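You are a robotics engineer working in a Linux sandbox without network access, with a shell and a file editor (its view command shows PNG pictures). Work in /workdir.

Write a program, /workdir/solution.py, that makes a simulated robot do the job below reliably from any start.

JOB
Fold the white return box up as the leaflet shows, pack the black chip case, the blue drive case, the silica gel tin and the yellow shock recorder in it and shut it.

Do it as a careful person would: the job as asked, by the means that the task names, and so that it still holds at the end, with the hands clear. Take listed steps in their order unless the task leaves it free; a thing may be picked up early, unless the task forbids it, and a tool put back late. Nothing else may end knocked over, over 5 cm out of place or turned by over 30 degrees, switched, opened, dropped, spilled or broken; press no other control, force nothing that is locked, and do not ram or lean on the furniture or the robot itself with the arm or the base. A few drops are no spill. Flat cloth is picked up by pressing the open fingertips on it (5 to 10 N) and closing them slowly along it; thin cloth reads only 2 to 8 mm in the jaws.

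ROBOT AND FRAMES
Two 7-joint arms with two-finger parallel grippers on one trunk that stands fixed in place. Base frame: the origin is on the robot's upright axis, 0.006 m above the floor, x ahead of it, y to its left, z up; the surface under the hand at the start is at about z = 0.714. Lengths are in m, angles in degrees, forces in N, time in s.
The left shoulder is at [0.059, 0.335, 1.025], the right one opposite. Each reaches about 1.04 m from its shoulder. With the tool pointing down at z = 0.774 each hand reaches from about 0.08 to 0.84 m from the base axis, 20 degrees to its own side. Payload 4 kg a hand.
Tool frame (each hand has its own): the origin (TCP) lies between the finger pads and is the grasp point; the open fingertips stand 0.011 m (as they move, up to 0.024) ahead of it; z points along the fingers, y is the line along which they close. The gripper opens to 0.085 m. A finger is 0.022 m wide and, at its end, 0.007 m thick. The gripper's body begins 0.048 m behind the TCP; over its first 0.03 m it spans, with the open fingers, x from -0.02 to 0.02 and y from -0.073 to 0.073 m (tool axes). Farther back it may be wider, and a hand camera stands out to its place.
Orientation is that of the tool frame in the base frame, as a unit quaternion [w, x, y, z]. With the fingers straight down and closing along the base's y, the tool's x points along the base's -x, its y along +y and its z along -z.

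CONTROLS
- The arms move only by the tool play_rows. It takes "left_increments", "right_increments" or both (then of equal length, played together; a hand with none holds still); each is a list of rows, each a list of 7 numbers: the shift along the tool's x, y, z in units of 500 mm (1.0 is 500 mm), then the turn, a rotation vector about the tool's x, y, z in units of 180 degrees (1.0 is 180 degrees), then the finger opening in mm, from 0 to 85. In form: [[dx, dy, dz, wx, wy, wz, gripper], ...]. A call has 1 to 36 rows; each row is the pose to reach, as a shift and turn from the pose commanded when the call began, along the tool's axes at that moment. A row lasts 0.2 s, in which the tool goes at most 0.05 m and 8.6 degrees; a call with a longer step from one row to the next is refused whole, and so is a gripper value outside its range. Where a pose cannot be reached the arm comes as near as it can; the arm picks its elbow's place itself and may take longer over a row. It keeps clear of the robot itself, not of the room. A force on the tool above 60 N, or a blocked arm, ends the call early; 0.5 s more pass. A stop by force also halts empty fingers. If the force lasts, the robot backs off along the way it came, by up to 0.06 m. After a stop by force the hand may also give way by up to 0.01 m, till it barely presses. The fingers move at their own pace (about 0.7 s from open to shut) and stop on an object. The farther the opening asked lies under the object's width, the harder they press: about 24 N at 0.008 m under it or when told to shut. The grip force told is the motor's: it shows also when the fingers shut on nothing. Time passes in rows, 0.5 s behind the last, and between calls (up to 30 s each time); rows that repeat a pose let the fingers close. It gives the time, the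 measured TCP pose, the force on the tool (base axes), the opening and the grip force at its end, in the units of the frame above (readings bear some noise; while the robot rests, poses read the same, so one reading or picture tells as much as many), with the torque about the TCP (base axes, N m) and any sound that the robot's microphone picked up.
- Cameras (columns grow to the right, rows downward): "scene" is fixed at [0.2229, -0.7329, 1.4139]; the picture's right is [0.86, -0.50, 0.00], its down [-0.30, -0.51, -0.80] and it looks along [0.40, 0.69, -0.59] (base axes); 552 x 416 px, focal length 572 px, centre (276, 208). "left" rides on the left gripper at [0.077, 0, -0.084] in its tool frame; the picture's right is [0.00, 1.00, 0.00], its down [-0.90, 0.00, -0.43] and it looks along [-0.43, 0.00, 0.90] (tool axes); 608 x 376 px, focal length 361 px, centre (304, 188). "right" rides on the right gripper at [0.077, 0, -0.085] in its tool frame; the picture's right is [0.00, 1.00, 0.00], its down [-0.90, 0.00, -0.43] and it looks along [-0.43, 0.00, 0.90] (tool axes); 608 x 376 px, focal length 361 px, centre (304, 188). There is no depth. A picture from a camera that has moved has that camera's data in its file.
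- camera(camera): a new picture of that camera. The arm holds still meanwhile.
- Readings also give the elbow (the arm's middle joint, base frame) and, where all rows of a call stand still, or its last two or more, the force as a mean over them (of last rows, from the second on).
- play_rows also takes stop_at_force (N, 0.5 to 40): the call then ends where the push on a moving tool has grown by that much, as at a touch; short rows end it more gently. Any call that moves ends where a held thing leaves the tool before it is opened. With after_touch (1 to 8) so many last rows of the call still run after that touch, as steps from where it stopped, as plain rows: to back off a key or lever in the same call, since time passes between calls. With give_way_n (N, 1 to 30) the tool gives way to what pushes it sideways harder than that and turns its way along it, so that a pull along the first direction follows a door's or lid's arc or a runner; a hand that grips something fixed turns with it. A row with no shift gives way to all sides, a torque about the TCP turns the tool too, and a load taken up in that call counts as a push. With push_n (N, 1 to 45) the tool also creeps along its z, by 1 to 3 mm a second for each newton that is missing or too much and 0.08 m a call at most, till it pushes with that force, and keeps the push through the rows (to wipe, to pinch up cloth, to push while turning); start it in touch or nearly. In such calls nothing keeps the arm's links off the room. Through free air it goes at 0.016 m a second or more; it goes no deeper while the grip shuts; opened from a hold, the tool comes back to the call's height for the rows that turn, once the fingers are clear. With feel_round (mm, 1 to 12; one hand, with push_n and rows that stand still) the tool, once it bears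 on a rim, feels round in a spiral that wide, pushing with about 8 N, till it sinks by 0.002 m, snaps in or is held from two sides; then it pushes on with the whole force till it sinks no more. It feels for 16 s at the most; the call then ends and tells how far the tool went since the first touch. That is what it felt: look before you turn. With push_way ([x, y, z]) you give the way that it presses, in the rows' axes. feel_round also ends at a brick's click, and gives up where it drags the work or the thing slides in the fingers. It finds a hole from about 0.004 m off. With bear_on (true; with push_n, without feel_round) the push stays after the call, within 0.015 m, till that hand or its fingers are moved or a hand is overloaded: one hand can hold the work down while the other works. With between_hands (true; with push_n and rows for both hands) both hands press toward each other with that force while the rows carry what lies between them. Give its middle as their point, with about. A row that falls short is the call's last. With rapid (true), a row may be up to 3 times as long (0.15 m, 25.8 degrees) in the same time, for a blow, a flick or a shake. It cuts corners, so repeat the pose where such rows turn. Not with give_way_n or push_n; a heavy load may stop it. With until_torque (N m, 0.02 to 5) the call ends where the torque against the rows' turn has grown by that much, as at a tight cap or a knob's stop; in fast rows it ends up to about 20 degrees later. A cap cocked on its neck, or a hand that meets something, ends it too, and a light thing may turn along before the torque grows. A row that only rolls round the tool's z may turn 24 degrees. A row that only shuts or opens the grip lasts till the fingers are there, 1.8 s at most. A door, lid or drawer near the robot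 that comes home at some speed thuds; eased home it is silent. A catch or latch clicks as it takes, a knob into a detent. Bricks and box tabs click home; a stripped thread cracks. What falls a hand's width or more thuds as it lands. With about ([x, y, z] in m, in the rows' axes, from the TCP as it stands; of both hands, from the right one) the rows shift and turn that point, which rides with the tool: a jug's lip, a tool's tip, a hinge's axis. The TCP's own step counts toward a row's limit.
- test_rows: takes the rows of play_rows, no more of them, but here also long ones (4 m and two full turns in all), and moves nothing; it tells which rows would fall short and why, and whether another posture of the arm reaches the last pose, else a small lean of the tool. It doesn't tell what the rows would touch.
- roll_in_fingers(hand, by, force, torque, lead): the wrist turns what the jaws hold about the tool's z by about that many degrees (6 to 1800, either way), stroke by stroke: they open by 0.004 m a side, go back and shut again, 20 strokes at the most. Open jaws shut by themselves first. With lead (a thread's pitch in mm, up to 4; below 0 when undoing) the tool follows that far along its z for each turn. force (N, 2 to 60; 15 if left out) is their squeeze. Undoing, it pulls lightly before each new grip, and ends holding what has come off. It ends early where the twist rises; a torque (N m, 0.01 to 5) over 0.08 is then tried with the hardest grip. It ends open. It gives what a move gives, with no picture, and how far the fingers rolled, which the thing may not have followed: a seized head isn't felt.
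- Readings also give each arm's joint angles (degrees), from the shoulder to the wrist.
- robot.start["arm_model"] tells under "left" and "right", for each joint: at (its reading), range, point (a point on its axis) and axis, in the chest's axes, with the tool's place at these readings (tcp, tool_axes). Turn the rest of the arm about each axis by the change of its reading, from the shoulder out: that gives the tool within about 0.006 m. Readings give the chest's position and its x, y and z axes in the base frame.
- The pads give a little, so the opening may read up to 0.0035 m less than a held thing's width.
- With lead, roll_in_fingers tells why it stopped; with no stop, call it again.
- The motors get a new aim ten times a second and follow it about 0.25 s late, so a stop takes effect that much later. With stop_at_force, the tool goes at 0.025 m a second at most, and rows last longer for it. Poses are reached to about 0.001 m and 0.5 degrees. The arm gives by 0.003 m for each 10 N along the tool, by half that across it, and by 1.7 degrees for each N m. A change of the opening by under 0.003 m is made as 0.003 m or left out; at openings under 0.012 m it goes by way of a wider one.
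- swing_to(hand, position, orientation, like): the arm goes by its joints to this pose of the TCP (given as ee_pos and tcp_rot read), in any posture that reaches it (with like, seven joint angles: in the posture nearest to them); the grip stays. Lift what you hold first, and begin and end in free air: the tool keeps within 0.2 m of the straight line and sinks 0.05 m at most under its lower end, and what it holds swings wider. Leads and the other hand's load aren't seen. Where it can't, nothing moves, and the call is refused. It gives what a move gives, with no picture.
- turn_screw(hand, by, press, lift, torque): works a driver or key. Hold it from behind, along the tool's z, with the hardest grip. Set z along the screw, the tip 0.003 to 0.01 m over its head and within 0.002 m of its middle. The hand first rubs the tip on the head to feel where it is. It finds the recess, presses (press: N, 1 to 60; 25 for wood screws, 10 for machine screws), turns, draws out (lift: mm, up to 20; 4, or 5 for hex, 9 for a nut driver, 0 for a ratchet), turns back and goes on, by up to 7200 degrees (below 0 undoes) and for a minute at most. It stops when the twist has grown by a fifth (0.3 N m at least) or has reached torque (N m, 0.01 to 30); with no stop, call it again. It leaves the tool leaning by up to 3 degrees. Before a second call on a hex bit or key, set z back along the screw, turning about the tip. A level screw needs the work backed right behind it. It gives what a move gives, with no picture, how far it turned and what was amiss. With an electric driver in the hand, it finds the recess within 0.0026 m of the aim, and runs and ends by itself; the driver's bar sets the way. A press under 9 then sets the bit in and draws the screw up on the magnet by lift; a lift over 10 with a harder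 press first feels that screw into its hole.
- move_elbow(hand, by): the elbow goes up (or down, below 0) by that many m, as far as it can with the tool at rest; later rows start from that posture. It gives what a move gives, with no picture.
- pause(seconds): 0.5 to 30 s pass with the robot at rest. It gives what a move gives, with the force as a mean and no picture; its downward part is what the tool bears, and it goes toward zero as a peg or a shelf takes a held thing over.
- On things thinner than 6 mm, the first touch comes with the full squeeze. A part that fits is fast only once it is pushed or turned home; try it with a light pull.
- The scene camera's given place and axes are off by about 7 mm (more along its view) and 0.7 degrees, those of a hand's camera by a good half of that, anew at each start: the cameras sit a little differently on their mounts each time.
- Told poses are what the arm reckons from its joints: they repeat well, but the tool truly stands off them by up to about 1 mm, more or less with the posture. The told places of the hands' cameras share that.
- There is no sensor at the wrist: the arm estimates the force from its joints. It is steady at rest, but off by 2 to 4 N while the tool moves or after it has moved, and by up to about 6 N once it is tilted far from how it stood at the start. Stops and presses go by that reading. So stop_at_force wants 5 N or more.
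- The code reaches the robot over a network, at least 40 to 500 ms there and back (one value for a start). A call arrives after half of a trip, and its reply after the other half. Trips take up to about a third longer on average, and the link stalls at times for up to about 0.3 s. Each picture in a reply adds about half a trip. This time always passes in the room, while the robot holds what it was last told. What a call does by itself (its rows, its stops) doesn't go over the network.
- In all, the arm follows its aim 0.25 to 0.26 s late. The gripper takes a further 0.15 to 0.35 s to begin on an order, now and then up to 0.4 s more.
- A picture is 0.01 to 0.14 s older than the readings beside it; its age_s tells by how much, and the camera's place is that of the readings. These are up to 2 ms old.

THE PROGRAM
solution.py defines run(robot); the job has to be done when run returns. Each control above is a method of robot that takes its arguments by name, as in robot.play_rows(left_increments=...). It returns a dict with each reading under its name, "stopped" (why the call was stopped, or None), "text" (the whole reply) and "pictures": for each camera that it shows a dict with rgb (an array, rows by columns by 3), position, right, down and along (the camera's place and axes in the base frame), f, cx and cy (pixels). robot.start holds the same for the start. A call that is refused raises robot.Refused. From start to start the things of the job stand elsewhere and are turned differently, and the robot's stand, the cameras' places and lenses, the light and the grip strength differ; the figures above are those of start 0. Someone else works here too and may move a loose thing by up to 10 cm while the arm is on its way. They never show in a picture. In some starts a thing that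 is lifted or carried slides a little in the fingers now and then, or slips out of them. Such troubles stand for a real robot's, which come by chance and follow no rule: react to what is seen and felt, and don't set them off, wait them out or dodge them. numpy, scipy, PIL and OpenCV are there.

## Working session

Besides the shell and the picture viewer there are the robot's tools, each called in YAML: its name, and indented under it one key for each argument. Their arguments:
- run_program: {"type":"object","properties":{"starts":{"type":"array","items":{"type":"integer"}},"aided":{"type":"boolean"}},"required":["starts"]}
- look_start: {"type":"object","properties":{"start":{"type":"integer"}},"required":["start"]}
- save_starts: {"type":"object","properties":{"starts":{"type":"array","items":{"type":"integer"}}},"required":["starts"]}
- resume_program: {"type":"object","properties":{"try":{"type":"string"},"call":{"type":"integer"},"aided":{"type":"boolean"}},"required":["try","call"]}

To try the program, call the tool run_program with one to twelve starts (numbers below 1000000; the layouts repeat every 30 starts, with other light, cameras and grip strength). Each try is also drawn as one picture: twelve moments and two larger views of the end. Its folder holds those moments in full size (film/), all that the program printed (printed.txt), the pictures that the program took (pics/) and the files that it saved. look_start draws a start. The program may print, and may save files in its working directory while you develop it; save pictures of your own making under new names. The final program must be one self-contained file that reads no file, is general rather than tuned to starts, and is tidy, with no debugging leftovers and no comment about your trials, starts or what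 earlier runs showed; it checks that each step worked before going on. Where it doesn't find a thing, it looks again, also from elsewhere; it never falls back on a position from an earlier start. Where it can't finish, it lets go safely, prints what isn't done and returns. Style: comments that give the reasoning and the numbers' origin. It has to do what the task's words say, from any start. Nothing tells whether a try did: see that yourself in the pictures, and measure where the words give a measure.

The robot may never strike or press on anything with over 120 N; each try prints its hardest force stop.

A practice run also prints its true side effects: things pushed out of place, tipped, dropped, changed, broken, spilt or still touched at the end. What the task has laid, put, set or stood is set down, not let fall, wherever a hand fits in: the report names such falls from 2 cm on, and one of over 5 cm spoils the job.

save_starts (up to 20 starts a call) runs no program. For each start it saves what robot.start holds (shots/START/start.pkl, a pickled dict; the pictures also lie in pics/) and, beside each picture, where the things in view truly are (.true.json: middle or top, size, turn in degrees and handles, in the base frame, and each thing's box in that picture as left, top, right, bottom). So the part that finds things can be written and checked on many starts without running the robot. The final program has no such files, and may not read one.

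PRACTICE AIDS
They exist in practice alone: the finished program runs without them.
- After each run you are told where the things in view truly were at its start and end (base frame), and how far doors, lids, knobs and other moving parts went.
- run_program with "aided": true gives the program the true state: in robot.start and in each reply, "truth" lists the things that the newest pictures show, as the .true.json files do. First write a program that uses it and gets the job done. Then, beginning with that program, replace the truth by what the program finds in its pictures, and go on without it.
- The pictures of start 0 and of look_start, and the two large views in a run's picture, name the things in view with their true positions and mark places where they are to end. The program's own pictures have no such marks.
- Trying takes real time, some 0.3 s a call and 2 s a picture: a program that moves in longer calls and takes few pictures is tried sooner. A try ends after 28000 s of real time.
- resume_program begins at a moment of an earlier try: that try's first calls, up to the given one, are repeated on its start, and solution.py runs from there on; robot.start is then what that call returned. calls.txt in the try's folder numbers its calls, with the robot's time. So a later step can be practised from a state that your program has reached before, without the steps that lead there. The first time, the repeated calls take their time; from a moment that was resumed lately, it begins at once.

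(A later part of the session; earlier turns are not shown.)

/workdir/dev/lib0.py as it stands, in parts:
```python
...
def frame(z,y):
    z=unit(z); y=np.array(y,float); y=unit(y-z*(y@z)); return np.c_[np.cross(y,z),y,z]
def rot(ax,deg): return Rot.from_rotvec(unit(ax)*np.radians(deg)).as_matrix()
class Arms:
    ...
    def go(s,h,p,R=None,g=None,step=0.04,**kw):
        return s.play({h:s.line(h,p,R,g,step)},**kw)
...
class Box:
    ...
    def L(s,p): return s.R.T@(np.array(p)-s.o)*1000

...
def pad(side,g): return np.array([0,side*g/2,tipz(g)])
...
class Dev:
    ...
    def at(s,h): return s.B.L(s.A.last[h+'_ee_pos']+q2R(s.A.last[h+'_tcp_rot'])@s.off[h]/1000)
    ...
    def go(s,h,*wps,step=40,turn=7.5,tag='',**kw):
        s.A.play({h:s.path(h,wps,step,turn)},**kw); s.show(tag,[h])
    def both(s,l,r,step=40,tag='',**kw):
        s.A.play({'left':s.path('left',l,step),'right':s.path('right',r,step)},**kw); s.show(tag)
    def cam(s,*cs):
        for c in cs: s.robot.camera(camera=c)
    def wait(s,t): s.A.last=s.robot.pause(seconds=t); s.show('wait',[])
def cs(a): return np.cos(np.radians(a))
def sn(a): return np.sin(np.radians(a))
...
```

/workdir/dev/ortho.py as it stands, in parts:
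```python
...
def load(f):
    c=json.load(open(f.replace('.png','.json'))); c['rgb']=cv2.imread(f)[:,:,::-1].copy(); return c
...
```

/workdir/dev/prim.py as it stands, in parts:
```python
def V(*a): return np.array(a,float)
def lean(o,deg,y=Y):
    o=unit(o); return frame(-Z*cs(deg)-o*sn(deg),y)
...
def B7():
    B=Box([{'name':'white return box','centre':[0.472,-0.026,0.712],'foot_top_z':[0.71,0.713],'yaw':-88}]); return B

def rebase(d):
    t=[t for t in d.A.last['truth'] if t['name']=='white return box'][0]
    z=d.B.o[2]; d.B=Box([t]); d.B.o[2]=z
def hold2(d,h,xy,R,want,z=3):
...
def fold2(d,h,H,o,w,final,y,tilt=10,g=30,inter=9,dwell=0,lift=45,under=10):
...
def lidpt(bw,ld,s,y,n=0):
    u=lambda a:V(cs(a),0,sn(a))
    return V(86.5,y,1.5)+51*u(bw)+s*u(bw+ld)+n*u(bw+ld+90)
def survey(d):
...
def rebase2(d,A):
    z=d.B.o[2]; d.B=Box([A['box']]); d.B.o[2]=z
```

View /workdir/tmp/m.png

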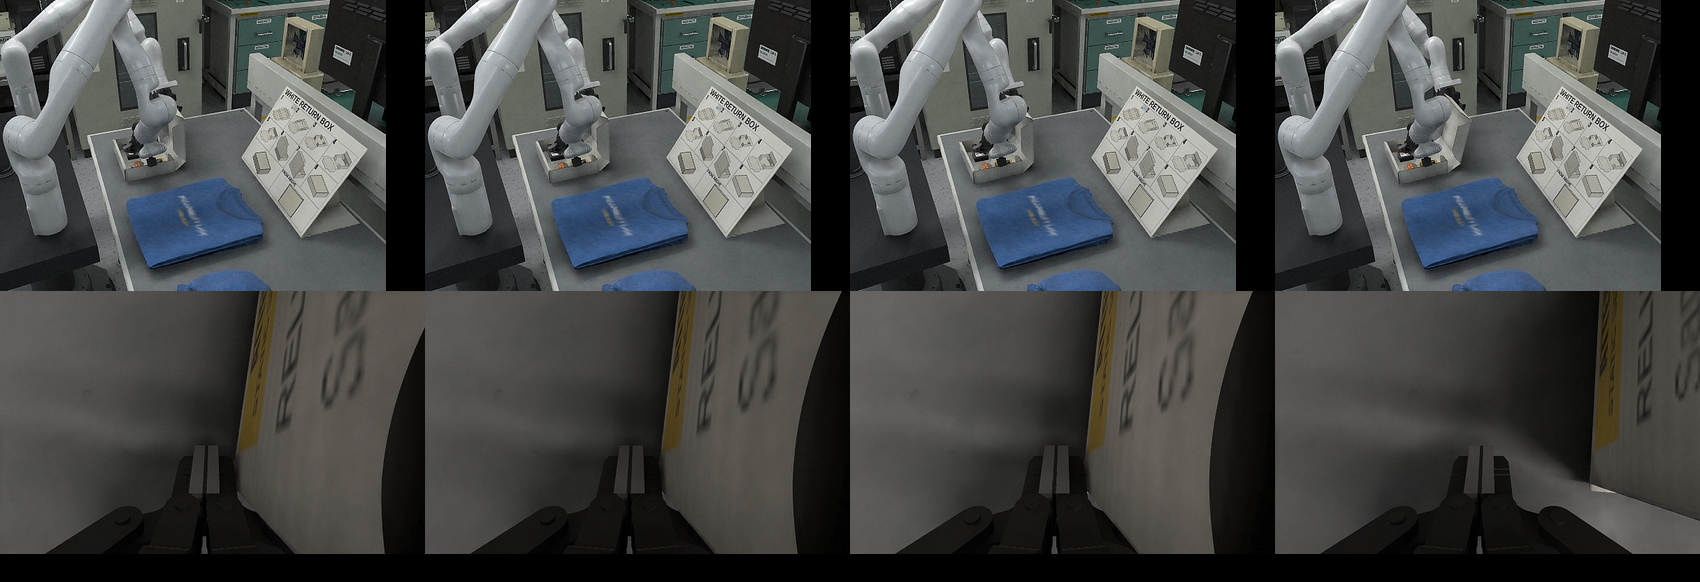

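```bash
cd /workdir && cat > dev/e17.py <<'E'
def main(robot):
    d=Dev(robot)
    d.go('left',[0,200,200])
    hold2(d,'right',(30,-25),lean(-Y,22,-X),[0,0,20])
    p=d.B.L(d.A.p['right']+d.A.R['right']@d.off['right']/1000)
    for k in (10,20,30): d.go('right',p+[k,0,0],step=4,tag='drag')
    hold2(d,'right',(30,-25),lean(-Y,22,-X),[0,-4,30]); d.cam('scene'); rebase(d)
    fold2(d,'left',(0,101.5),Y,51.2,150,Y,dwell=10,inter=12)
    d.wait(10)
E
cat dev/lib0.py dev/prim.py dev/e17.py > solution.py
```

```text
(no output)
```

run_program:
  starts: [1,2,16,23,18,37]
  aided: true

```text
start 1: the program ran to its end; ended at 5 s after 2 calls; force stops 0; side effects: none; picture: runs/041_start1/film.png
truly, at the start (base frame, m): white return box middle [0.486, 0.1, 0.73], turned -76.0 degrees; black chip case middle [0.339, -0.102, 0.737], turned 12.0 degrees; white return box inside top [0.488, 0.1, 0.732], turned -76.0 degrees; blue drive case middle [0.448, -0.104, 0.737], turned -80.0 degrees; silica gel tin middle [0.687, -0.011, 0.737], turned 63.0 degrees; yellow shock recorder middle [0.613, -0.062, 0.738], turned -71.0 degrees; white return box left side middle [0.455, 0.223, 0.73], turned to 0.0 degrees (shut 90.0, open 0.0); white return box left back ear middle [0.564, 0.25, 0.73], turned to 0.0 degrees (shut 90.0, open 0.0); white return box back wall middle [0.595, 0.127, 0.73], turned to -0.0 degrees (shut 90.0, open 0.0); white return box left front ear middle [0.346, 0.195, 0.73], turned to -0.0 degrees (shut 90.0, open 0.0); white return box front wall middle [0.377, 0.072, 0.73], turned to -0.0 degrees (shut 90.0, open 0.0); folded blue t-shirt middle [0.56, -0.306, 0.758], turned -74.0 degrees; white return box right front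 ear middle [0.408, -0.051, 0.73], turned to -0.0 degrees (shut 90.0, open 0.0); white return box left lid wing middle [0.674, 0.267, 0.73], turned to 0.0 degrees (shut 90.0, open 0.0); white return box lid middle [0.699, 0.153, 0.73], turned to 0.0 degrees (shut 90.0, open 0.0); white return box wall top middle [0.349, 0.065, 0.73], turned to -0.0 degrees (shut 90.0, open 0.0)
truly, at the end (base frame, m): white return box middle [0.486, 0.1, 0.73], turned -76.0 degrees; black chip case middle [0.339, -0.102, 0.737], turned 12.0 degrees; white return box inside top [0.488, 0.1, 0.732], turned -76.0 degrees; blue drive case middle [0.448, -0.104, 0.737], turned -80.0 degrees; silica gel tin middle [0.687, -0.011, 0.737], turned 63.0 degrees; yellow shock recorder middle [0.613, -0.062, 0.738], turned -71.0 degrees; white return box right side middle [0.517, -0.024, 0.73], turned to 0.0 degrees (shut 90.0, open 0.0); white return box right front ear middle [0.408, -0.051, 0.73], turned to -0.0 degrees (shut 90.0, open 0.0); white return box right back ear middle [0.625, 0.003, 0.73], turned to 0.0 degrees (shut 90.0, open 0.0); white return box front wall middle [0.377, 0.072, 0.73], turned to -0.0 degrees (shut 90.0, open 0.0); white return box back wall middle [0.595, 0.127, 0.73], turned to -0.0 degrees (shut 90.0, open 0.0); white return box wall top middle [0.349, 0.065, 0.73], turned to -0.0 degrees (shut 90.0, open 0.0); white return box left side middle [0.455, 0.223, 0.73], turned to 0.0 degrees (shut 90.0, open 0.0); white return box inner wall middle [0.321, 0.058, 0.73], turned to -0.0 degrees (shut 90.0, open 0.0); white return box left back ear middle [0.564, 0.25, 0.73], turned to 0.0 degrees (shut 90.0, open 0.0); white return box left front ear middle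 [0.346, 0.195, 0.73], turned to -0.0 degrees (shut 90.0, open 0.0)
truly, parts that move: white return box left side turns from 90 (shut) to 0 (open) degrees: 0 at the start, 0 to 0 on the way, 0 at the end; white return box left back ear turns from 90 (shut) to 0 (open) degrees: 0 at the start, 0 to 0 on the way, 0 at the end; white return box back wall turns from 90 (shut) to 0 (open) degrees: -0 at the start, -0 to -0 on the way, -0 at the end; white return box left front ear turns from 90 (shut) to 0 (open) degrees: -0 at the start, -0 to -0 on the way, -0 at the end; white return box front wall turns from 90 (shut) to 0 (open) degrees: -0 at the start, -0 to -0 on the way, -0 at the end; white return box right front ear turns from 90 (shut) to 0 (open) degrees: -0 at the start, -0 to -0 on the way, -0 at the end; white return box left lid wing turns from 90 (shut) to 0 (open) degrees: 0 at the start, 0 to 0 on the way, 0 at the end; white return box lid turns from 90 (shut) to 0 (open) degrees: 0 at the start, 0 to 0 on the way, 0 at the end

start 2: the program ran to its end; ended at 55 s after 20 calls; force stops 0; side effects: rb box is still touched; picture: runs/041_start2/film.png
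truly, at the start (base frame, m): white return box middle [0.455, 0.093, 0.725], turned -108.0 degrees; black chip case middle [0.319, -0.086, 0.732], turned 50.0 degrees; white return box inside top [0.457, 0.093, 0.726], turned -108.0 degrees; blue drive case middle [0.407, -0.105, 0.732], turned 33.0 degrees; silica gel tin middle [0.521, -0.13, 0.732], turned -87.0 degrees; yellow shock recorder middle [0.585, -0.141, 0.732], turned -95.0 degrees; white return box left side middle [0.493, 0.214, 0.725], turned to 0.0 degrees (shut 90.0, open 0.0); white return box left back ear middle [0.6, 0.18, 0.725], turned to 0.0 degrees (shut 90.0, open 0.0); white return box back wall middle [0.562, 0.059, 0.725], turned to -0.0 degrees (shut 90.0, open 0.0); folded blue t-shirt middle [0.436, -0.342, 0.753], turned -99.0 degrees; white return box left front ear middle [0.386, 0.248, 0.725], turned to -0.0 degrees (shut 90.0, open 0.0); white return box front wall middle [0.348, 0.127, 0.725], turned to -0.0 degrees (shut 90.0, open 0.0); folded blue t-shirt middle [0.454, -0.34, 0.733], turned -101.0 degrees; white return box left lid wing middle [0.702, 0.137, 0.725], turned to 0.0 degrees (shut 90.0, open 0.0); white return box wall top middle [0.32, 0.136, 0.725], turned to -0.0 degrees (shut 90.0, open 0.0); white return box lid middle [0.664, 0.027, 0.725], turned to 0.0 degrees (shut 90.0, open 0.0)
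truly, at the end (base frame, m): white return box middle [0.477, 0.087, 0.725], turned -107.0 degrees; black chip case middle [0.319, -0.086, 0.732], turned 50.0 degrees; white return box inside top [0.479, 0.086, 0.726], turned -107.0 degrees; blue drive case middle [0.407, -0.105, 0.732], turned 33.0 degrees; silica gel tin middle [0.521, -0.13, 0.732], turned -87.0 degrees; yellow shock recorder middle [0.585, -0.141, 0.732], turned -95.0 degrees; white return box left side middle [0.508, 0.186, 0.751], turned to 85.7 degrees (shut 90.0, open 0.0); white return box right side middle [0.44, -0.035, 0.725], turned to 0.0 degrees (shut 90.0, open 0.0); white return box back wall middle [0.585, 0.054, 0.725], turned to 0.0 degrees (shut 90.0, open 0.0); white return box front wall middle [0.37, 0.12, 0.725], turned to 0.0 degrees (shut 90.0, open 0.0); white return box left front ear middle [0.402, 0.223, 0.75], turned to -9.6 degrees (shut 90.0, open 0.0); white return box left back ear middle [0.615, 0.158, 0.75], turned to -9.6 degrees (shut 90.0, open 0.0); white return box right back ear middle [0.547, -0.067, 0.725], turned to 0.0 degrees (shut 90.0, open 0.0); white return box right front ear middle [0.333, -0.002, 0.725], turned to 0.0 degrees (shut 90.0, open 0.0); white return box wall top middle [0.342, 0.128, 0.725], turned to -0.0 degrees (shut 90.0, open 0.0); white return box inner wall middle [0.315, 0.136, 0.725], turned to -0.0 degrees (shut 90.0, open 0.0)
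truly, parts that move: white return box left side turns from 90 (shut) to 0 (open) degrees: 0 at the start, 0 to 144.5 on the way, 85.7 at the end; white return box left back ear turns from 90 (shut) to 0 (open) degrees: 0 at the start, -23.1 to 0 on the way, -9.6 at the end; white return box back wall turns from 90 (shut) to 0 (open) degrees: -0 at the start, -0 to -0 on the way, 0 at the end; white return box left front ear turns from 90 (shut) to 0 (open) degrees: -0 at the start, -23.1 to -0 on the way, -9.6 at the end; white return box front wall turns from 90 (shut) to 0 (open) degrees: -0 at the start, -0 to -0 on the way, 0 at the end; white return box left lid wing turns from 90 (shut) to 0 (open) degrees: 0 at the start, 0 to 0 on the way, 0 at the end; white return box wall top turns from 90 (shut) to 0 (open) degrees: -0 at the start, -0 to -0 on the way, -0 at the end; white return box lid turns from 90 (shut) to 0 (open) degrees: 0 at the start, 0 to 0 on the way, -0 at the end

start 16: the program ran to its end; ended at 5 s after 2 calls; force stops 0; side effects: none; picture: runs/041_start16/film.png
truly, at the start (base frame, m): white return box middle [0.498, 0.075, 0.731], turned -69.0 degrees; black chip case middle [0.616, -0.09, 0.738], turned 159.0 degrees; white return box inside top [0.5, 0.075, 0.733], turned -69.0 degrees; blue drive case middle [0.523, -0.127, 0.738], turned 12.0 degrees; silica gel tin middle [0.782, -0.039, 0.738], turned 22.0 degrees; yellow shock recorder middle [0.702, -0.063, 0.739], turned -55.0 degrees; white return box left side middle [0.453, 0.194, 0.731], turned to 0.0 degrees (shut 90.0, open 0.0); white return box left back ear middle [0.558, 0.233, 0.731], turned to 0.0 degrees (shut 90.0, open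 0.0); white return box right front ear middle [0.438, -0.084, 0.731], turned to -0.0 degrees (shut 90.0, open 0.0); white return box right side middle [0.543, -0.044, 0.731], turned to 0.0 degrees (shut 90.0, open 0.0); white return box back wall middle [0.603, 0.115, 0.731], turned to -0.0 degrees (shut 90.0, open 0.0); white return box left front ear middle [0.348, 0.154, 0.731], turned to -0.0 degrees (shut 90.0, open 0.0); white return box left lid wing middle [0.665, 0.263, 0.731], turned to 0.0 degrees (shut 90.0, open 0.0); white return box right back ear middle [0.648, -0.004, 0.731], turned to 0.0 degrees (shut 90.0, open 0.0); folded blue t-shirt middle [0.733, -0.325, 0.759], turned -59.0 degrees; white return box front wall middle [0.393, 0.035, 0.731], turned to -0.0 degrees (shut 90.0, open 0.0)
truly, at the end (base frame, m): white return box middle [0.498, 0.075, 0.731], turned -69.0 degrees; black chip case middle [0.616, -0.09, 0.738], turned 159.0 degrees; white return box inside top [0.5, 0.075, 0.733], turned -69.0 degrees; blue drive case middle [0.523, -0.127, 0.738], turned 12.0 degrees; silica gel tin middle [0.782, -0.039, 0.738], turned 22.0 degrees; yellow shock recorder middle [0.702, -0.063, 0.739], turned -55.0 degrees; white return box right side middle [0.543, -0.044, 0.731], turned to 0.0 degrees (shut 90.0, open 0.0); white return box right front ear middle [0.438, -0.084, 0.731], turned to -0.0 degrees (shut 90.0, open 0.0); white return box right back ear middle [0.648, -0.004, 0.731], turned to 0.0 degrees (shut 90.0, open 0.0); white return box front wall middle [0.393, 0.035, 0.731], turned to -0.0 degrees (shut 90.0, open 0.0); white return box back wall middle [0.603, 0.115, 0.731], turned to -0.0 degrees (shut 90.0, open 0.0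); white return box left side middle [0.453, 0.194, 0.731], turned to 0.0 degrees (shut 90.0, open 0.0); white return box wall top middle [0.366, 0.025, 0.731], turned to -0.0 degrees (shut 90.0, open 0.0); white return box left front ear middle [0.348, 0.154, 0.731], turned to -0.0 degrees (shut 90.0, open 0.0); white return box inner wall middle [0.34, 0.015, 0.731], turned to -0.0 degrees (shut 90.0, open 0.0); white return box left back ear middle [0.558, 0.233, 0.731], turned to 0.0 degrees (shut 90.0, open 0.0)
truly, parts that move: white return box left side turns from 90 (shut) to 0 (open) degrees: 0 at the start, 0 to 0 on the way, 0 at the end; white return box left back ear turns from 90 (shut) to 0 (open) degrees: 0 at the start, 0 to 0 on the way, 0 at the end; white return box right front ear turns from 90 (shut) to 0 (open) degrees: -0 at the start, -0 to -0 on the way, -0 at the end; white return box right side turns from 90 (shut) to 0 (open) degrees: 0 at the start, 0 to 0 on the way, 0 at the end; white return box back wall turns from 90 (shut) to 0 (open) degrees: -0 at the start, -0 to -0 on the way, -0 at the end; white return box left front ear turns from 90 (shut) to 0 (open) degrees: -0 at the start, -0 to -0 on the way, -0 at the end; white return box left lid wing turns from 90 (shut) to 0 (open) degrees: 0 at the start, 0 to 0 on the way, 0 at the end; white return box right back ear turns from 90 (shut) to 0 (open) degrees: 0 at the start, 0 to 0 on the way, 0 at the end

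start 23: the program ran to its end; ended at 6 s after 2 calls; force stops 0; side effects: none; picture: runs/041_start23/film.png
truly, at the start (base frame, m): white return box middle [0.451, 0.092, 0.714], turned -88.0 degrees; black chip case middle [0.413, -0.126, 0.721], turned -161.0 degrees; white return box inside top [0.453, 0.092, 0.716], turned -88.0 degrees; blue drive case middle [0.549, -0.134, 0.721], turned 161.0 degrees; silica gel tin middle [0.334, -0.114, 0.721], turned 110.0 degrees; yellow shock recorder middle [0.638, -0.097, 0.722], turned -100.0 degrees; white return box back wall middle [0.563, 0.095, 0.714], turned to -0.0 degrees (shut 90.0, open 0.0); white return box left back ear middle [0.559, 0.222, 0.714], turned to 0.0 degrees (shut 90.0, open 0.0); white return box left side middle [0.447, 0.219, 0.714], turned to 0.0 degrees (shut 90.0, open 0.0); folded blue t-shirt middle [0.552, -0.387, 0.742], turned -83.0 degrees; white return box lid middle [0.67, 0.098, 0.714], turned to 0.0 degrees (shut 90.0, open 0.0); white return box left lid wing middle [0.67, 0.215, 0.714], turned to 0.0 degrees (shut 90.0, open 0.0); white return box right back ear middle [0.566, -0.032, 0.714], turned to 0.0 degrees (shut 90.0, open 0.0); folded blue t-shirt middle [0.568, -0.38, 0.722], turned -85.0 degrees; white return box right side middle [0.455, -0.035, 0.714], turned to 0.0 degrees (shut 90.0, open 0.0); white return box front wall middle [0.339, 0.089, 0.714], turned to -0.0 degrees (shut 90.0, open 0.0)
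truly, at the end (base frame, m): white return box middle [0.451, 0.092, 0.714], turned -88.0 degrees; black chip case middle [0.413, -0.126, 0.721], turned -161.0 degrees; white return box inside top [0.453, 0.092, 0.716], turned -88.0 degrees; blue drive case middle [0.549, -0.134, 0.721], turned 161.0 degrees; yellow shock recorder middle [0.638, -0.097, 0.722], turned -100.0 degrees; white return box right side middle [0.455, -0.035, 0.714], turned to 0.0 degrees (shut 90.0, open 0.0); white return box back wall middle [0.563, 0.095, 0.714], turned to -0.0 degrees (shut 90.0, open 0.0); white return box right back ear middle [0.566, -0.032, 0.714], turned to 0.0 degrees (shut 90.0, open 0.0); white return box front wall middle [0.339, 0.089, 0.714], turned to -0.0 degrees (shut 90.0, open 0.0); white return box right front ear middle [0.342, -0.038, 0.714], turned to -0.0 degrees (shut 90.0, open 0.0); white return box wall top middle [0.31, 0.088, 0.714], turned to -0.0 degrees (shut 90.0, open 0.0); white return box left side middle [0.447, 0.219, 0.714], turned to 0.0 degrees (shut 90.0, open 0.0); white return box lid middle [0.67, 0.098, 0.714], turned to 0.0 degrees (shut 90.0, open 0.0); white return box right lid wing middle [0.677, -0.018, 0.714], turned to 0.0 degrees (shut 90.0, open 0.0); white return box left back ear middle [0.559, 0.222, 0.714], turned to 0.0 degrees (shut 90.0, open 0.0); white return box inner wall middle [0.281, 0.087, 0.714], turned to -0.0 degrees (shut 90.0, open 0.0)
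truly, parts that move: white return box back wall turns from 90 (shut) to 0 (open) degrees: -0 at the start, -0 to -0 on the way, -0 at the end; white return box left back ear turns from 90 (shut) to 0 (open) degrees: 0 at the start, 0 to 0 on the way, 0 at the end; white return box left side turns from 90 (shut) to 0 (open) degrees: 0 at the start, 0 to 0 on the way, 0 at the end; white return box lid turns from 90 (shut) to 0 (open) degrees: 0 at the start, 0 to 0 on the way, 0 at the end; white return box left lid wing turns from 90 (shut) to 0 (open) degrees: 0 at the start, 0 to 0 on the way, 0 at the end; white return box right back ear turns from 90 (shut) to 0 (open) degrees: 0 at the start, 0 to 0 on the way, 0 at the end; white return box right side turns from 90 (shut) to 0 (open) degrees: 0 at the start, 0 to 0 on the way, 0 at the end; white return box front wall turns from 90 (shut) to 0 (open) degrees: -0 at the start, -0 to -0 on the way, -0 at the end

start 18: the program ran to its end; ended at 6 s after 2 calls; force stops 0; side effects: none; picture: runs/041_start18/film.png
truly, at the start (base frame, m): white return box middle [0.419, 0.103, 0.725], turned -79.0 degrees; black chip case middle [0.414, -0.125, 0.732], turned -158.0 degrees; white return box inside top [0.421, 0.103, 0.726], turned -79.0 degrees; blue drive case middle [0.502, -0.097, 0.732], turned -20.0 degrees; silica gel tin middle [0.596, -0.11, 0.732], turned -88.0 degrees; yellow shock recorder middle [0.675, -0.042, 0.732], turned -167.0 degrees; white return box back wall middle [0.529, 0.125, 0.725], turned to -0.0 degrees (shut 90.0, open 0.0); white return box left back ear middle [0.504, 0.249, 0.725], turned to 0.0 degrees (shut 90.0, open 0.0); white return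 box lid middle [0.634, 0.145, 0.725], turned to -0.0 degrees (shut 90.0, open 0.0); white return box left lid wing middle [0.615, 0.261, 0.725], turned to 0.0 degrees (shut 90.0, open 0.0); white return box left side middle [0.394, 0.227, 0.725], turned to 0.0 degrees (shut 90.0, open 0.0); white return box right back ear middle [0.554, 0.0, 0.725], turned to 0.0 degrees (shut 90.0, open 0.0); folded blue t-shirt middle [0.626, -0.326, 0.753], turned -79.0 degrees; white return box right lid wing middle [0.66, 0.032, 0.725], turned to 0.0 degrees (shut 90.0, open 0.0); white return box right side middle [0.444, -0.022, 0.725], turned to 0.0 degrees (shut 90.0, open 0.0); folded blue t-shirt middle [0.642, -0.317, 0.732], turned -81.0 degrees
truly, at the end (base frame, m): white return box middle [0.419, 0.103, 0.725], turned -79.0 degrees; black chip case middle [0.414, -0.125, 0.732], turned -158.0 degrees; white return box inside top [0.421, 0.103, 0.726], turned -79.0 degrees; blue drive case middle [0.502, -0.097, 0.732], turned -20.0 degrees; silica gel tin middle [0.596, -0.11, 0.732], turned -88.0 degrees; yellow shock recorder middle [0.675, -0.042, 0.732], turned -167.0 degrees; white return box right side middle [0.444, -0.022, 0.725], turned to 0.0 degrees (shut 90.0, open 0.0); white return box right back ear middle [0.554, 0.0, 0.725], turned to 0.0 degrees (shut 90.0, open 0.0); white return box back wall middle [0.529, 0.125, 0.725], turned to -0.0 degrees (shut 90.0, open 0.0); white return box front wall middle [0.309, 0.081, 0.725], turned to -0.0 degrees (shut 90.0, open 0.0); white return box wall top middle [0.281, 0.075, 0.725], turned to -0.0 degrees (shut 90.0, open 0.0); white return box left side middle [0.394, 0.227, 0.725], turned to 0.0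 degrees (shut 90.0, open 0.0); white return box right lid wing middle [0.66, 0.032, 0.725], turned to 0.0 degrees (shut 90.0, open 0.0); white return box lid middle [0.634, 0.145, 0.725], turned to -0.0 degrees (shut 90.0, open 0.0); white return box inner wall middle [0.253, 0.069, 0.725], turned to -0.0 degrees (shut 90.0, open 0.0); white return box left back ear middle [0.504, 0.249, 0.725], turned to 0.0 degrees (shut 90.0, open 0.0)
truly, parts that move: white return box back wall turns from 90 (shut) to 0 (open) degrees: -0 at the start, -0 to -0 on the way, -0 at the end; white return box left back ear turns from 90 (shut) to 0 (open) degrees: 0 at the start, 0 to 0 on the way, 0 at the end; white return box lid turns from 90 (shut) to 0 (open) degrees: -0 at the start, -0 to -0 on the way, -0 at the end; white return box left lid wing turns from 90 (shut) to 0 (open) degrees: 0 at the start, 0 to 0 on the way, 0 at the end; white return box left side turns from 90 (shut) to 0 (open) degrees: 0 at the start, 0 to 0 on the way, 0 at the end; white return box right back ear turns from 90 (shut) to 0 (open) degrees: 0 at the start, 0 to 0 on the way, 0 at the end; white return box right lid wing turns from 90 (shut) to 0 (open) degrees: 0 at the start, 0 to 0 on the way, 0 at the end; white return box right side turns from 90 (shut) to 0 (open) degrees: 0 at the start, 0 to 0 on the way, 0 at the end

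start 37: the program ran to its end; ended at 55 s after 21 calls; force stops 0; side effects: rb box is still touched; picture: runs/041_start37/film.png
truly, at the start (base frame, m): white return box middle [0.472, -0.027, 0.725], turned -88.0 degrees; black chip case middle [0.285, -0.227, 0.732], turned 82.0 degrees; white return box inside top [0.474, -0.026, 0.727], turned -88.0 degrees; blue drive case middle [0.393, -0.236, 0.732], turned -151.0 degrees; silica gel tin middle [0.53, -0.229, 0.732], turned -90.0 degrees; yellow shock recorder middle [0.636, -0.23, 0.733], turned 154.0 degrees; folded blue t-shirt middle [0.446, -0.462, 0.753], turned -92.0 degrees; folded blue t-shirt middle [0.464, -0.458, 0.733], turned -95.0 degrees; return box leaflet middle [0.807, -0.439, 0.857], turned -96.0 degrees; white return box front wall middle [0.36, -0.03, 0.725], turned to -0.0 degrees (shut 90.0, open 0.0); white return box wall top middle [0.331, -0.032, 0.725], turned to -0.0 degrees (shut 90.0, open 0.0); white return box inner wall middle [0.302, -0.033, 0.725], turned to -0.0 degrees (shut 90.0, open 0.0); white return box left front ear middle [0.355, 0.096, 0.725], turned to -0.0 degrees (shut 90.0, open 0.0); white return box left side middle [0.467, 0.101, 0.725], turned to 0.0 degrees (shut 90.0, open 0.0); white return box right front ear middle [0.364, -0.157, 0.725], turned to -0.0 degrees (shut 90.0, open 0.0); white return box right side middle [0.476, -0.154, 0.725], turned to 0.0 degrees (shut 90.0, open 0.0)
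truly, at the end (base frame, m): white return box middle [0.493, -0.025, 0.725], turned -87.0 degrees; black chip case middle [0.285, -0.227, 0.732], turned 82.0 degrees; white return box inside top [0.495, -0.025, 0.727], turned -87.0 degrees; blue drive case middle [0.393, -0.236, 0.732], turned -151.0 degrees; silica gel tin middle [0.53, -0.229, 0.732], turned -90.0 degrees; yellow shock recorder middle [0.636, -0.23, 0.733], turned 154.0 degrees; white return box left side middle [0.488, 0.078, 0.751], turned to 85.6 degrees (shut 90.0, open 0.0); white return box right side middle [0.499, -0.152, 0.725], turned to 0.0 degrees (shut 90.0, open 0.0); white return box back wall middle [0.605, -0.02, 0.725], turned to 0.0 degrees (shut 90.0, open 0.0); white return box front wall middle [0.381, -0.03, 0.725], turned to 0.0 degrees (shut 90.0, open 0.0); white return box left front ear middle [0.376, 0.078, 0.75], turned to -9.5 degrees (shut 90.0, open 0.0); white return box left back ear middle [0.599, 0.088, 0.75], turned to -9.5 degrees (shut 90.0, open 0.0); white return box right back ear middle [0.611, -0.147, 0.725], turned to 0.0 degrees (shut 90.0, open 0.0); white return box right front ear middle [0.386, -0.157, 0.725], turned to 0.0 degrees (shut 90.0, open 0.0); white return box wall top middle [0.352, -0.032, 0.725], turned to -0.0 degrees (shut 90.0, open 0.0); white return box inner wall middle [0.324, -0.033, 0.725], turned to -0.0 degrees (shut 90.0, open 0.0)
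truly, parts that move: white return box front wall turns from 90 (shut) to 0 (open) degrees: -0 at the start, -0 to -0 on the way, 0 at the end; white return box wall top turns from 90 (shut) to 0 (open) degrees: -0 at the start, -0 to -0 on the way, -0 at the end; white return box inner wall turns from 90 (shut) to 0 (open) degrees: -0 at the start, -0 to -0 on the way, -0 at the end; white return box left front ear turns from 90 (shut) to 0 (open) degrees: -0 at the start, -22.8 to -0 on the way, -9.5 at the end; white return box left side turns from 90 (shut) to 0 (open) degrees: 0 at the start, 0 to 144.3 on the way, 85.6 at the end; white return box right front ear turns from 90 (shut) to 0 (open) degrees: -0 at the start, -0 to -0 on the way, 0 at the end; white return box right side turns from 90 (shut) to 0 (open) degrees: 0 at the start, 0 to 0 on the way, 0 at the end; white return box left back ear turns from 90 (shut) to 0 (open) degrees: 0 at the start, -22.7 to 0 on the way, -9.5 at the end
```

```bash
cd /workdir; for r in $(ls -d runs/* | tail -6); do echo $r; grep -E "drag|scoop|LS=" $r/log.txt | cut -c1-110; tail -2 $r/printed.txt; done
```

```text
runs/041_start1
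runs/041_start16
runs/041_start18
runs/041_start2
9s drag r:[34.5 -24.0 7.6] F[-7 -4 19] g0 box[3 1 2]0/0  
10s drag r:[44.5 -24.2 7.5] F[-7 -4 19] g0 box[12 2 2]1/0  
12s drag r:[54.3 -24.1 7.8] F[-7 -4 18] g0 box[22 2 2]1/0  
21s scoop l:[0.4 150.1 1.6] F[-1 13 5] g33  
24s lift l:[0.4 139.8 31.7] F[0 15 4] g33 LS=36  
26s rest l:[-0.1 161.1 2.6] F[1 1 2] g30 LS=9  
29s  l:[-0.4 107.7 43.7] F[-0 5 2] g31 LS=82  
31s  l:[-0.1 69.3 28.7] F[-3 6 13] g32 LS=141 LFE=-10 LBE=-10  
42s wait LS=144 LFE=-23 LBE=-23  
44s done l:[-0.1 137.7 63.5] F[0 -0 0] g30 LS=86 LFE=-10 LBE=-10  
runs/041_start23
runs/041_start37
9s drag r:[33.5 -24.2 6.7] F[-10 -2 21] g0 box[3 1 1]0/0  
11s drag r:[42.3 -23.6 6.8] F[-10 -2 22] g0 box[11 2 1]0/0  
12s drag r:[53.7 -23.4 6.8] F[-9 -1 20] g0 box[21 2 1]1/0  
22s scoop l:[-0.0 150.4 1.2] F[1 14 4] g32  
24s lift l:[0.2 140.3 30.5] F[-1 17 6] g33 LS=35  
26s rest l:[-0.4 161.0 2.7] F[-0 -1 3] g30 LS=10  
29s  l:[-0.7 106.8 43.2] F[-0 6 1] g31 LS=84  
32s  l:[-0.5 68.3 28.5] F[-3 5 12] g31 LS=141 LFE=-11 LBE=-11  
42s wait LS=144 LFE=-23 LBE=-23  
45s done l:[-0.0 137.9 63.1] F[0 -1 -0] g30 LS=86 LFE=-10 LBE=-10  
```

```bash
cd /workdir && for s in 1 16 18 23; do tail -1 runs/041_start$s/log.txt | cut -c1-400; done; python3 - <<'E'
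import pickle,numpy as np
np.set_printoptions(precision=4,suppress=True,linewidth=200)
for s in range(30):
    st=pickle.load(open(f'shots/{s}/start.pkl','rb'))
    print(s,np.round(st['left_joint angles']).astype(int),np.round(st['right_joint angles']).astype(int),np.round(st['left_ee_pos'],2),np.round(st['right_ee_pos'],2), np.round(st['pictures']['scene']['position'],2))
print(st['text']); print(st['arm_model'])
E
```

```text
OUT OF REACH ['right hand out of reach, approached as far as the arm can: row 13 (row 13: joint 7 at its end (1 is at the shoulder); short by 0.006 m and 2.0 degrees)']
OUT OF REACH ['right hand out of reach, approached as far as the arm can: row 12 (row 12: joint 7 at its end (1 is at the shoulder); short by 0.016 m and 6.0 degrees)']
OUT OF REACH ['right hand out of reach, approached as far as the arm can: row 14 (row 14: joint 7 at its end (1 is at the shoulder); short by 0.019 m and 6.0 degrees)']
OUT OF REACH ['right hand out of reach, approached as far as the arm can: row 14 (row 14: joint 7 at its end (1 is at the shoulder); short by 0.029 m and 7.0 degrees)']
0 [ -9  28 -44  77  20  82 146] [-18  32 -59  80  28  83 140] [0.51 0.19 1.05] [ 0.5  -0.2   1.04] [ 0.22 -0.73  1.41]
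1 [ -6  29 -42  75  19  82 146] [-19  19 -56  89  16  81 142] [0.51 0.18 1.04] [ 0.42 -0.18  1.07] [ 0.34 -0.79  1.36]
2 [-12  32 -50  81  24  78 141] [-39  32 -78  86  32  87 141] [0.51 0.18 1.01] [ 0.47 -0.28  1.06] [-0.02 -0.72  1.89]
3 [-41  37 -68  87  34  79 151] [ 14  22 -24  78   9  82 141] [0.51 0.34 1.  ] [ 0.45 -0.1   1.06] [ 0.24 -0.7   1.41]
4 [-21  27 -50  88  21  75 148] [-13  32 -48  86  24  73 142] [0.49 0.24 1.01] [ 0.51 -0.2   0.99] [ 0.31 -0.93  1.33]
5 [ -9  35 -49  82  27  75 138] [-18  31 -52  87  25  74 143] [0.52 0.17 0.99] [ 0.5  -0.21  0.99] [ 0.89 -1.03  1.73]
6 [-16  39 -45  76  28  76 150] [-32  41 -64  80  37  80 148] [0.57 0.25 0.97] [ 0.55 -0.31  0.99] [ 0.28 -0.15  1.72]
7 [ 31  26 -24  87  11  69 123] [  23   35   57   90  -31   71 -141] [ 0.38 -0.01  0.98] [ 0.52 -0.43  0.95] [ 0.1  -1.26  1.52]
8 [  1  37 -40  79  24  73 138] [  37   28   76   88  -27   85 -140] [0.53 0.13 0.96] [ 0.47 -0.41  1.05] [ 0.29 -0.93  1.4 ]
9 [-16  24 -43  84  16  78 152] [-22  34 -63  84  30  80 138] [0.49 0.23 1.04] [ 0.5  -0.22  1.02] [-0.38 -1.28  1.71]
10 [  1  21 -38  85  13  78 140] [-39  35 -81  88  35  86 138] [0.44 0.13 1.05] [ 0.47 -0.28  1.05] [0.45 0.67 1.46]
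11 [-11  28 -42  83  19  77 148] [-37  34 -77  86  33  87 140] [0.5  0.2  1.02] [ 0.47 -0.27  1.05] [ 0.27 -1.12  1.55]
12 [-17  37 -50  83  28  73 145] [-20  42 -58  83  36  75 139] [0.54 0.23 0.97] [ 0.55 -0.23  0.95] [ 0.5  -1.02  1.81]
13 [  1  36 -38  81  23  71 139] [-38  39 -82  90  39  85 134] [0.53 0.13 0.95] [ 0.47 -0.27  1.03] [ 1.02 -0.77  1.46]
14 [ -6  29 -41  76  18  81 146] [-16  33 -50  89  26  70 141] [0.51 0.18 1.04] [ 0.5  -0.21  0.97] [0.02 0.28 1.65]
15 [-18  28 -49  86  21  77 148] [-23  30 -61  80  26  85 143] [0.49 0.23 1.02] [ 0.49 -0.23  1.06] [ 1.12 -0.76  1.82]
16 [-25  32 -66  80  29  86 141] [-10  31 -50  76  23  83 142] [0.49 0.23 1.06] [ 0.51 -0.18  1.04] [ 0.69 -0.71  1.57]
17 [-13  34 -51  84  27  75 140] [ -8  30 -43  78  20  80 145] [0.51 0.19 0.99] [ 0.51 -0.18  1.03] [ 0.1  -1.36  1.85]
18 [ -7  36 -46  84  26  71 138] [-21  30 -54  88  24  74 145] [0.52 0.16 0.96] [ 0.49 -0.23  1.  ] [ 0.44 -0.84  1.39]
19 [-11  33 -47  86  25  71 141] [-19  30 -53  85  24  78 144] [0.51 0.19 0.97] [ 0.5  -0.22  1.02] [ 0.34 -0.8   1.38]
20 [ -6  32 -40  84  21  72 144] [ -2  32 -38  78  19  77 144] [0.51 0.18 0.98] [ 0.52 -0.16  1.01] [ 0.75 -0.77  1.34]
21 [ -2  31 -39  74  20  81 144] [ -6  29 -42  76  19  81 146] [0.52 0.15 1.03] [ 0.51 -0.18  1.04] [ 0.36 -0.76  1.48]
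22 [  14   36   50   83  -28   74 -141] [ 36  17  -8  89   2  74 135] [0.54 0.46 0.96] [ 0.37 -0.05  1.03] [ 0.43 -0.65  1.41]
23 [  0  33 -40  74  20  80 142] [-40  35 -81  88  34  87 139] [0.52 0.14 1.02] [ 0.47 -0.28  1.05] [ 0.39 -0.75  1.52]
24 [-15  28 -47  84  21  76 147] [-26  31 -64  83  28  83 142] [0.5  0.21 1.02] [ 0.49 -0.24  1.04] [ 1.08 -0.63  1.37]
25 [  6  16 -24  88   6  77 149] [-20  45 -58  75  38  80 143] [0.43 0.16 1.05] [ 0.58 -0.24  0.96] [-0.11  0.29  1.34]
26 [-15  40 -43  77  27  73 150] [-26  44 -62  79  38  80 144] [0.58 0.25 0.95] [ 0.56 -0.28  0.97] [ 0.21 -0.92  1.4 ]
27 [-13  32 -50  81  24  78 142] [-10  37 -43  80  26  73 144] [0.51 0.19 1.02] [ 0.55 -0.2   0.96] [-0.02 -0.65  1.84]
28 [  2  16 -30  88   8  78 147] [ -3  31 -38  80  19  76 144] [0.43 0.16 1.06] [ 0.52 -0.17  1.  ] [ 0.35 -0.17  1.77]
29 [ -2  32 -42  74  21  82 142] [-18  29 -54  80  23  83 145] [0.52 0.15 1.03] [ 0.5  -0.21  1.05] [ 0.93 -0.68  1.55]
t: 0.0
left_ee_pos: [0.5222, 0.1483, 1.029]
left_tcp_rot: [-0.001, 0.0, 1.0, 0.001]
left_wrist_force: [0.0, 0.0, 0.0]
left_torque: [0.0, 0.0, 0.0]
left_gripper_width: 0.0851
left_finger_force: 0.1
left_joint angles: [-2.0, 32.3, -41.5, 73.7, 21.0, 81.6, 142.0]
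left_elbow: [0.2811, 0.3449, 1.3829]
right_ee_pos: [0.4989, -0.2149, 1.0507]
right_tcp_rot: [0.001, 0.0, 1.0, 0.0]
right_wrist_force: [0.0, 0.0, 0.0]
right_torque: [0.0, 0.0, 0.0]
right_gripper_width: 0.0851
right_finger_force: 0.0
right_joint angles: [-18.3, 29.0, -54.3, 79.5, 23.4, 83.1, 144.7]
right_elbow: [0.2469, -0.4, 1.3951]
chest position: [0.0001, -0.0001, 1.0249]
chest axes: [[1.0, 0.0, 0.0], [0.0, 1.0, 0.0], [0.0, 0.0, 1.0]]
{'left': {'at': [-1.99, 32.33, -41.47, 73.66, 20.99, 81.64, 142.0], 'range': [[-175.0, 175.0], [-126.0, 126.0], [-175.0, 175.0], [2.0, 145.0], [-175.0, 175.0], [-117.0, 117.0], [-175.0, 175.0]], 'point': [[0.06, 0.33, -0.1284], [0.0598, 0.3354, 0.0], [0.172, 0.3456, 0.1778], [0.2811, 0.3446, 0.3578], [0.4402, 0.2128, 0.3294], [0.5227, 0.1482, 0.3139], [0.5224, 0.1482, 0.1464]], 'axis': [[0.0, 0.0, -1.0], [-0.0347, 0.9994, 0.0], [0.5345, 0.0185, 0.845], [0.5333, 0.7682, -0.3542], [0.7796, -0.6089, -0.1469], [0.6155, 0.7881, 0.0001], [-0.0011, 0.0009, -1.0]], 'slides': [False, False, False, False, False, False, False], 'tcp': [0.5222, 0.1484, 0.0044], 'tool_axes': [[-1.0, -0.0001, 0.0011], [-0.0001, 1.0, 0.0009], [-0.0011, 0.0009, -1.0]]}, 'right': {'at': [-18.31, 29.04, -54.28, 79.5, 23.4, 83.08, 144.75], 'range': [[-175.0, 175.0], [-126.0, 126.0], [-175.0, 175.0], [2.0, 145.0], [-175.0, 175.0], [-117.0, 117.0], [-175.0, 175.0]], 'point': [[0.06, -0.33, -0.1284], [0.0583, -0.3351, 0.0], [0.1533, -0.3732, 0.1839], [0.2471, -0.4004, 0.3704], [0.413, -0.2761, 0.348], [0.4989, -0.2153, 0.3354], [0.4989, -0.2151, 0.1679]], 'axis': [[0.0, 0.0, 1.0], [0.3141, 0.9494, 0.0], [-0.4608, 0.1525, -0.8743], [-0.4906, 0.7772, 0.3941], [-0.8112, -0.5725, 0.1193], [-0.5766, 0.817, -0.0003], [-0.0011, -0.0004, 1.0]], 'slides': [False, False, False, False, False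, False, False], 'tcp': [0.4991, -0.215, 0.0259], 'tool_axes': [[-1.0, 0.0007, -0.0011], [0.0007, 1.0, 0.0004], [0.0011, 0.0004, -1.0]]}}
```

```bash
cd /workdir && cat > dev/e18.py <<'E'
def main(robot):
    d=Dev(robot,B7()); d.B=Box([{'name':'white return box','centre':[0.467,-0.023,0.712],'foot_top_z':[0.71,0.713],'yaw':-88}])
    d.go('left',*[lidpt(90,a,110,112,-8.5) for a in (7,14,21,28)]); survey(d); d.wait(10); survey(d)
    d.go('left',*[lidpt(a,(a-50)*0.7,110,116,-12) for a in np.arange(86,48,-4)])
    p=d.at('left'); d.go('left',p+[10,70,10]); d.wait(1)
    A=survey(d); rebase2(d,A)
    def W(k,a,s=130,g=0,r=32,gam=25,bw=72,ld=20,n=0):
        U=V(cs(bw+ld),0,sn(bw+ld)); N=V(-U[2],0,U[0]); p=lidpt(bw,ld,s,k*96.7,n)
        U=V(cs(92),0,sn(92)); N=V(-U[2],0,U[0])
        Q=rot(U,k*a)
        return (p+Q@(k*r*Y),Q@frame(-U*cs(gam)-k*Y*sn(gam),k*N),g,pad(0,0))
    b0,l0=A['BW'],A['LID']
    d.go('left',W(1,0,130,70,90,25,b0,l0),W(1,0,130,70,32,25,b0,l0))
    d.go('left',*[W(1,0,130,70-50*t,32,25,b0+(72-b0)*t,l0+(20-l0)*t) for t in np.linspace(0,1,8)]); survey(d)
    d.go('left',*[W(1,0)]*3,tag='pinch'); survey(d)
    h='right'; p=d.at(h); R=lean(-Y,40,-X)
    d.go(h,(p,None,30),p,p); d.go(h,p-60*R[:,2],([0,-230,200],lean(-Y,10,-X))); survey(d)
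    d.go('right',*[([30,-230,230],rot(Z,a)@D) for a in (90,180,270)])
    d.go(h,W(-1,0,170,50,70),W(-1,0,130,50)); d.go(h,*[W(-1,0)]*4,tag='pinch'); survey(d)
    B=lambda *L,**kw:d.both([W(1,*x) for x in L],[W(-1,*x) for x in L],**kw)
    B(*[(a,) for a in range(7,71,7)])
    for h,k in(('left',1),('right',-1)):
        d.go(h,*[W(k,a) for a in np.arange(77,134,7)])
        for a in (140,147,153): d.go(h,W(k,a))
        survey(d); d.wait(15)
        d.go(h,*[W(k,a) for a in np.arange(147,69 if k>0 else 95,-7)])
    d.go(h,*[W(-1,98,130,24)]*3); d.go(h,W(-1,98,160,24,75)); survey(d)
    d.go('right',*[([-60,-200,220],rot(Z,a)@D) for a in (180,90)])
    d.go('left',*[W(1,a) for a in (77,84,91,98,105,112,105,98)])
    A=survey(d); keep=d.B; rebase2(d,A)
    R=lean(-Y,40,-X); c=V(-83,-66,35)
    d.go(h,(c-70*R[:,2],R,36,pad(0,0)),c-20*R[:,2],c-10*R[:,2],c)
    d.go(h,(c,None,0),c,c,c,tag='pinch'); d.go(h,c-6*Z,step=3)
    d.B=keep; h='left'
    d.go(h,*[W(1,98,130,24)]*3); d.go(h,W(1,98,160,24,75))
    d.go('left',([100,100,300],rot(Z,90)@D))
    A=survey(d); rebase2(d,A)
    bw,ld=A['BW'],A['LID']
    def Fl(a,r,g):
        t=bw+ld+a; U=V(cs(t),0,sn(t)); N=V(-U[2],0,U[0])
        return (lidpt(bw,ld,163.3,20)+r*U,frame(-U,N),g,pad(0,0))
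    d.go(h,Fl(21,80,80),Fl(21,10,80)); d.go(h,*[Fl(21,10,0)]*5,tag='pinch'); survey(d)
    d.go(h,*[Fl(a,10,0) for a in np.arange(28,106,7)]); survey(d); d.wait(8)
    d.go(h,*[Fl(a,10,0) for a in np.arange(98,60,-7)]); d.go(h,*[Fl(63,10,24)]*3); d.go(h,Fl(63,70,24)); 
    A=survey(d); rebase2(d,A); bw,ld=A['BW'],A['LID']
    L=lean(Y,45,-X)
    d.go(h,[60,180,260],(lidpt(bw,ld,90,150,-30),L,0),lidpt(bw,ld,90,78,-30))
    P=lambda t:lidpt(bw+(90-bw)*t,ld+(30-ld)*t,90,78,np.interp(t,[0,0.5],[-30,-8.5]))
    d.go(h,*[P(t) for t in np.linspace(0,1,10)]); survey(d)
    d.go(h,*[lidpt(90,a,90,78,-8.5) for a in (35,40,45)]); survey(d)
E
cat runs/036_start7/state.txt dev/lib0.py dev/prim.py dev/e18.py > solution.py
```

```text
(no output)
```

resume_program:
  try: "036_start7"
  call: 177
  aided: true

```text
start 7: the program crashed; ended at 416 s after 23 calls; force stops 0; side effects: rb box front is still touched; rb box inner is still touched; picture: runs/042_start7/film.png
truly, at the start (base frame, m): white return box middle [0.472, -0.026, 0.712], turned -88.0 degrees; black chip case middle [0.285, -0.227, 0.719], turned 82.0 degrees; white return box inside top [0.474, -0.026, 0.713], turned -88.0 degrees; blue drive case middle [0.394, -0.236, 0.719], turned -150.0 degrees; silica gel tin middle [0.53, -0.228, 0.719], turned -90.0 degrees; yellow shock recorder middle [0.636, -0.23, 0.719], turned 154.0 degrees; folded blue t-shirt middle [0.446, -0.462, 0.74], turned -92.0 degrees; folded blue t-shirt middle [0.464, -0.458, 0.719], turned -95.0 degrees; white return box front wall middle [0.36, -0.03, 0.712], turned to -0.0 degrees (shut 90.0, open 0.0); white return box wall top middle [0.331, -0.031, 0.712], turned to -0.0 degrees (shut 90.0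, open 0.0); white return box inner wall middle [0.302, -0.032, 0.712], turned to -0.0 degrees (shut 90.0, open 0.0); white return box left front ear middle [0.355, 0.097, 0.712], turned to -0.0 degrees (shut 90.0, open 0.0); white return box left side middle [0.467, 0.101, 0.712], turned to 0.0 degrees (shut 90.0, open 0.0); white return box right front ear middle [0.364, -0.157, 0.712], turned to -0.0 degrees (shut 90.0, open 0.0); return box leaflet middle [0.807, -0.439, 0.843], turned -96.0 degrees; white return box right side middle [0.476, -0.153, 0.712], turned to 0.0 degrees (shut 90.0, open 0.0)
truly, at the end (base frame, m): white return box middle [0.467, -0.021, 0.712], turned -87.0 degrees; black chip case middle [0.435, 0.018, 0.722], turned 2.0 degrees; white return box inside top [0.468, -0.021, 0.713], turned -87.0 degrees; blue drive case middle [0.5, 0.018, 0.722], turned -179.0 degrees; silica gel tin middle [0.437, -0.066, 0.722], turned -87.0 degrees; yellow shock recorder middle [0.501, -0.065, 0.722], turned -179.0 degrees; white return box right front ear middle [0.387, -0.097, 0.737], turned to 89.6 degrees (shut 90.0, open 0.0); white return box wall top middle [0.383, -0.025, 0.763], turned to 93.2 degrees (shut 90.0, open 0.0); white return box front wall middle [0.38, -0.025, 0.738], turned to 89.5 degrees (shut 90.0, open 0.0); white return box inner wall middle [0.387, -0.025, 0.737], turned to 87.3 degrees (shut 90.0, open 0.0); white return box right side middle [0.471, -0.123, 0.738], turned to 90.0 degrees (shut 90.0, open 0.0); white return box left lid wing middle [0.637, 0.104, 0.813], turned to 0.8 degrees (shut 90.0, open 0.0); white return box right back ear middle [0.551, -0.091, 0.737], turned to 94.9 degrees (shut 90.0, open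 0.0); white return box left back ear middle [0.544, 0.055, 0.737], turned to 94.3 degrees (shut 90.0, open 0.0); white return box lid middle [0.641, -0.013, 0.811], turned to 11.3 degrees (shut 90.0, open 0.0); white return box lid flap middle [0.703, -0.01, 0.892], turned to 0.0 degrees (shut 90.0, open 0.0)
truly, parts that move: white return box front wall turns from 90 (shut) to 0 (open) degrees: -0 at the start, -0 to 90.5 on the way, 89.5 at the end; white return box wall top turns from 90 (shut) to 0 (open) degrees: -0 at the start, -0 to 93.4 on the way, 93.2 at the end; white return box inner wall turns from 90 (shut) to 0 (open) degrees: -0 at the start, -0 to 98.2 on the way, 87.3 at the end; white return box left front ear turns from 90 (shut) to 0 (open) degrees: -0 at the start, -0 to 90.1 on the way, 89.6 at the end; white return box left side turns from 90 (shut) to 0 (open) degrees: 0 at the start, 0 to 91.6 on the way, 91.5 at the end; white return box right front ear turns from 90 (shut) to 0 (open) degrees: -0 at the start, -0 to 89.6 on the way, 89.6 at the end; white return box right side turns from 90 (shut) to 0 (open) degrees: 0 at the start, 0 to 90 on the way, 90 at the end; white return box left back ear turns from 90 (shut) to 0 (open) degrees: 75.7 at the start, 75.7 to 160.8 on the way, 94.3 at the end
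Traceback (most recent call last):
  File "solution.py", line 184, in run
    try: main(robot)
         ~~~~^^^^^^^
  File "solution.py", line 215, in main
    h='right'; p=d.at(h); R=lean(-Y,40,-X)
                 ~~~~^^^
  File "solution.py", line 69, in at
    def at(s,h): return s.B.L(s.A.last[h+'_ee_pos']+q2R(s.A.last[h+'_tcp_rot'])@s.off[h]/1000)
                              ~~~~~~~~^^^^^^^^^^^^^
KeyError: 'right_ee_pos'
```

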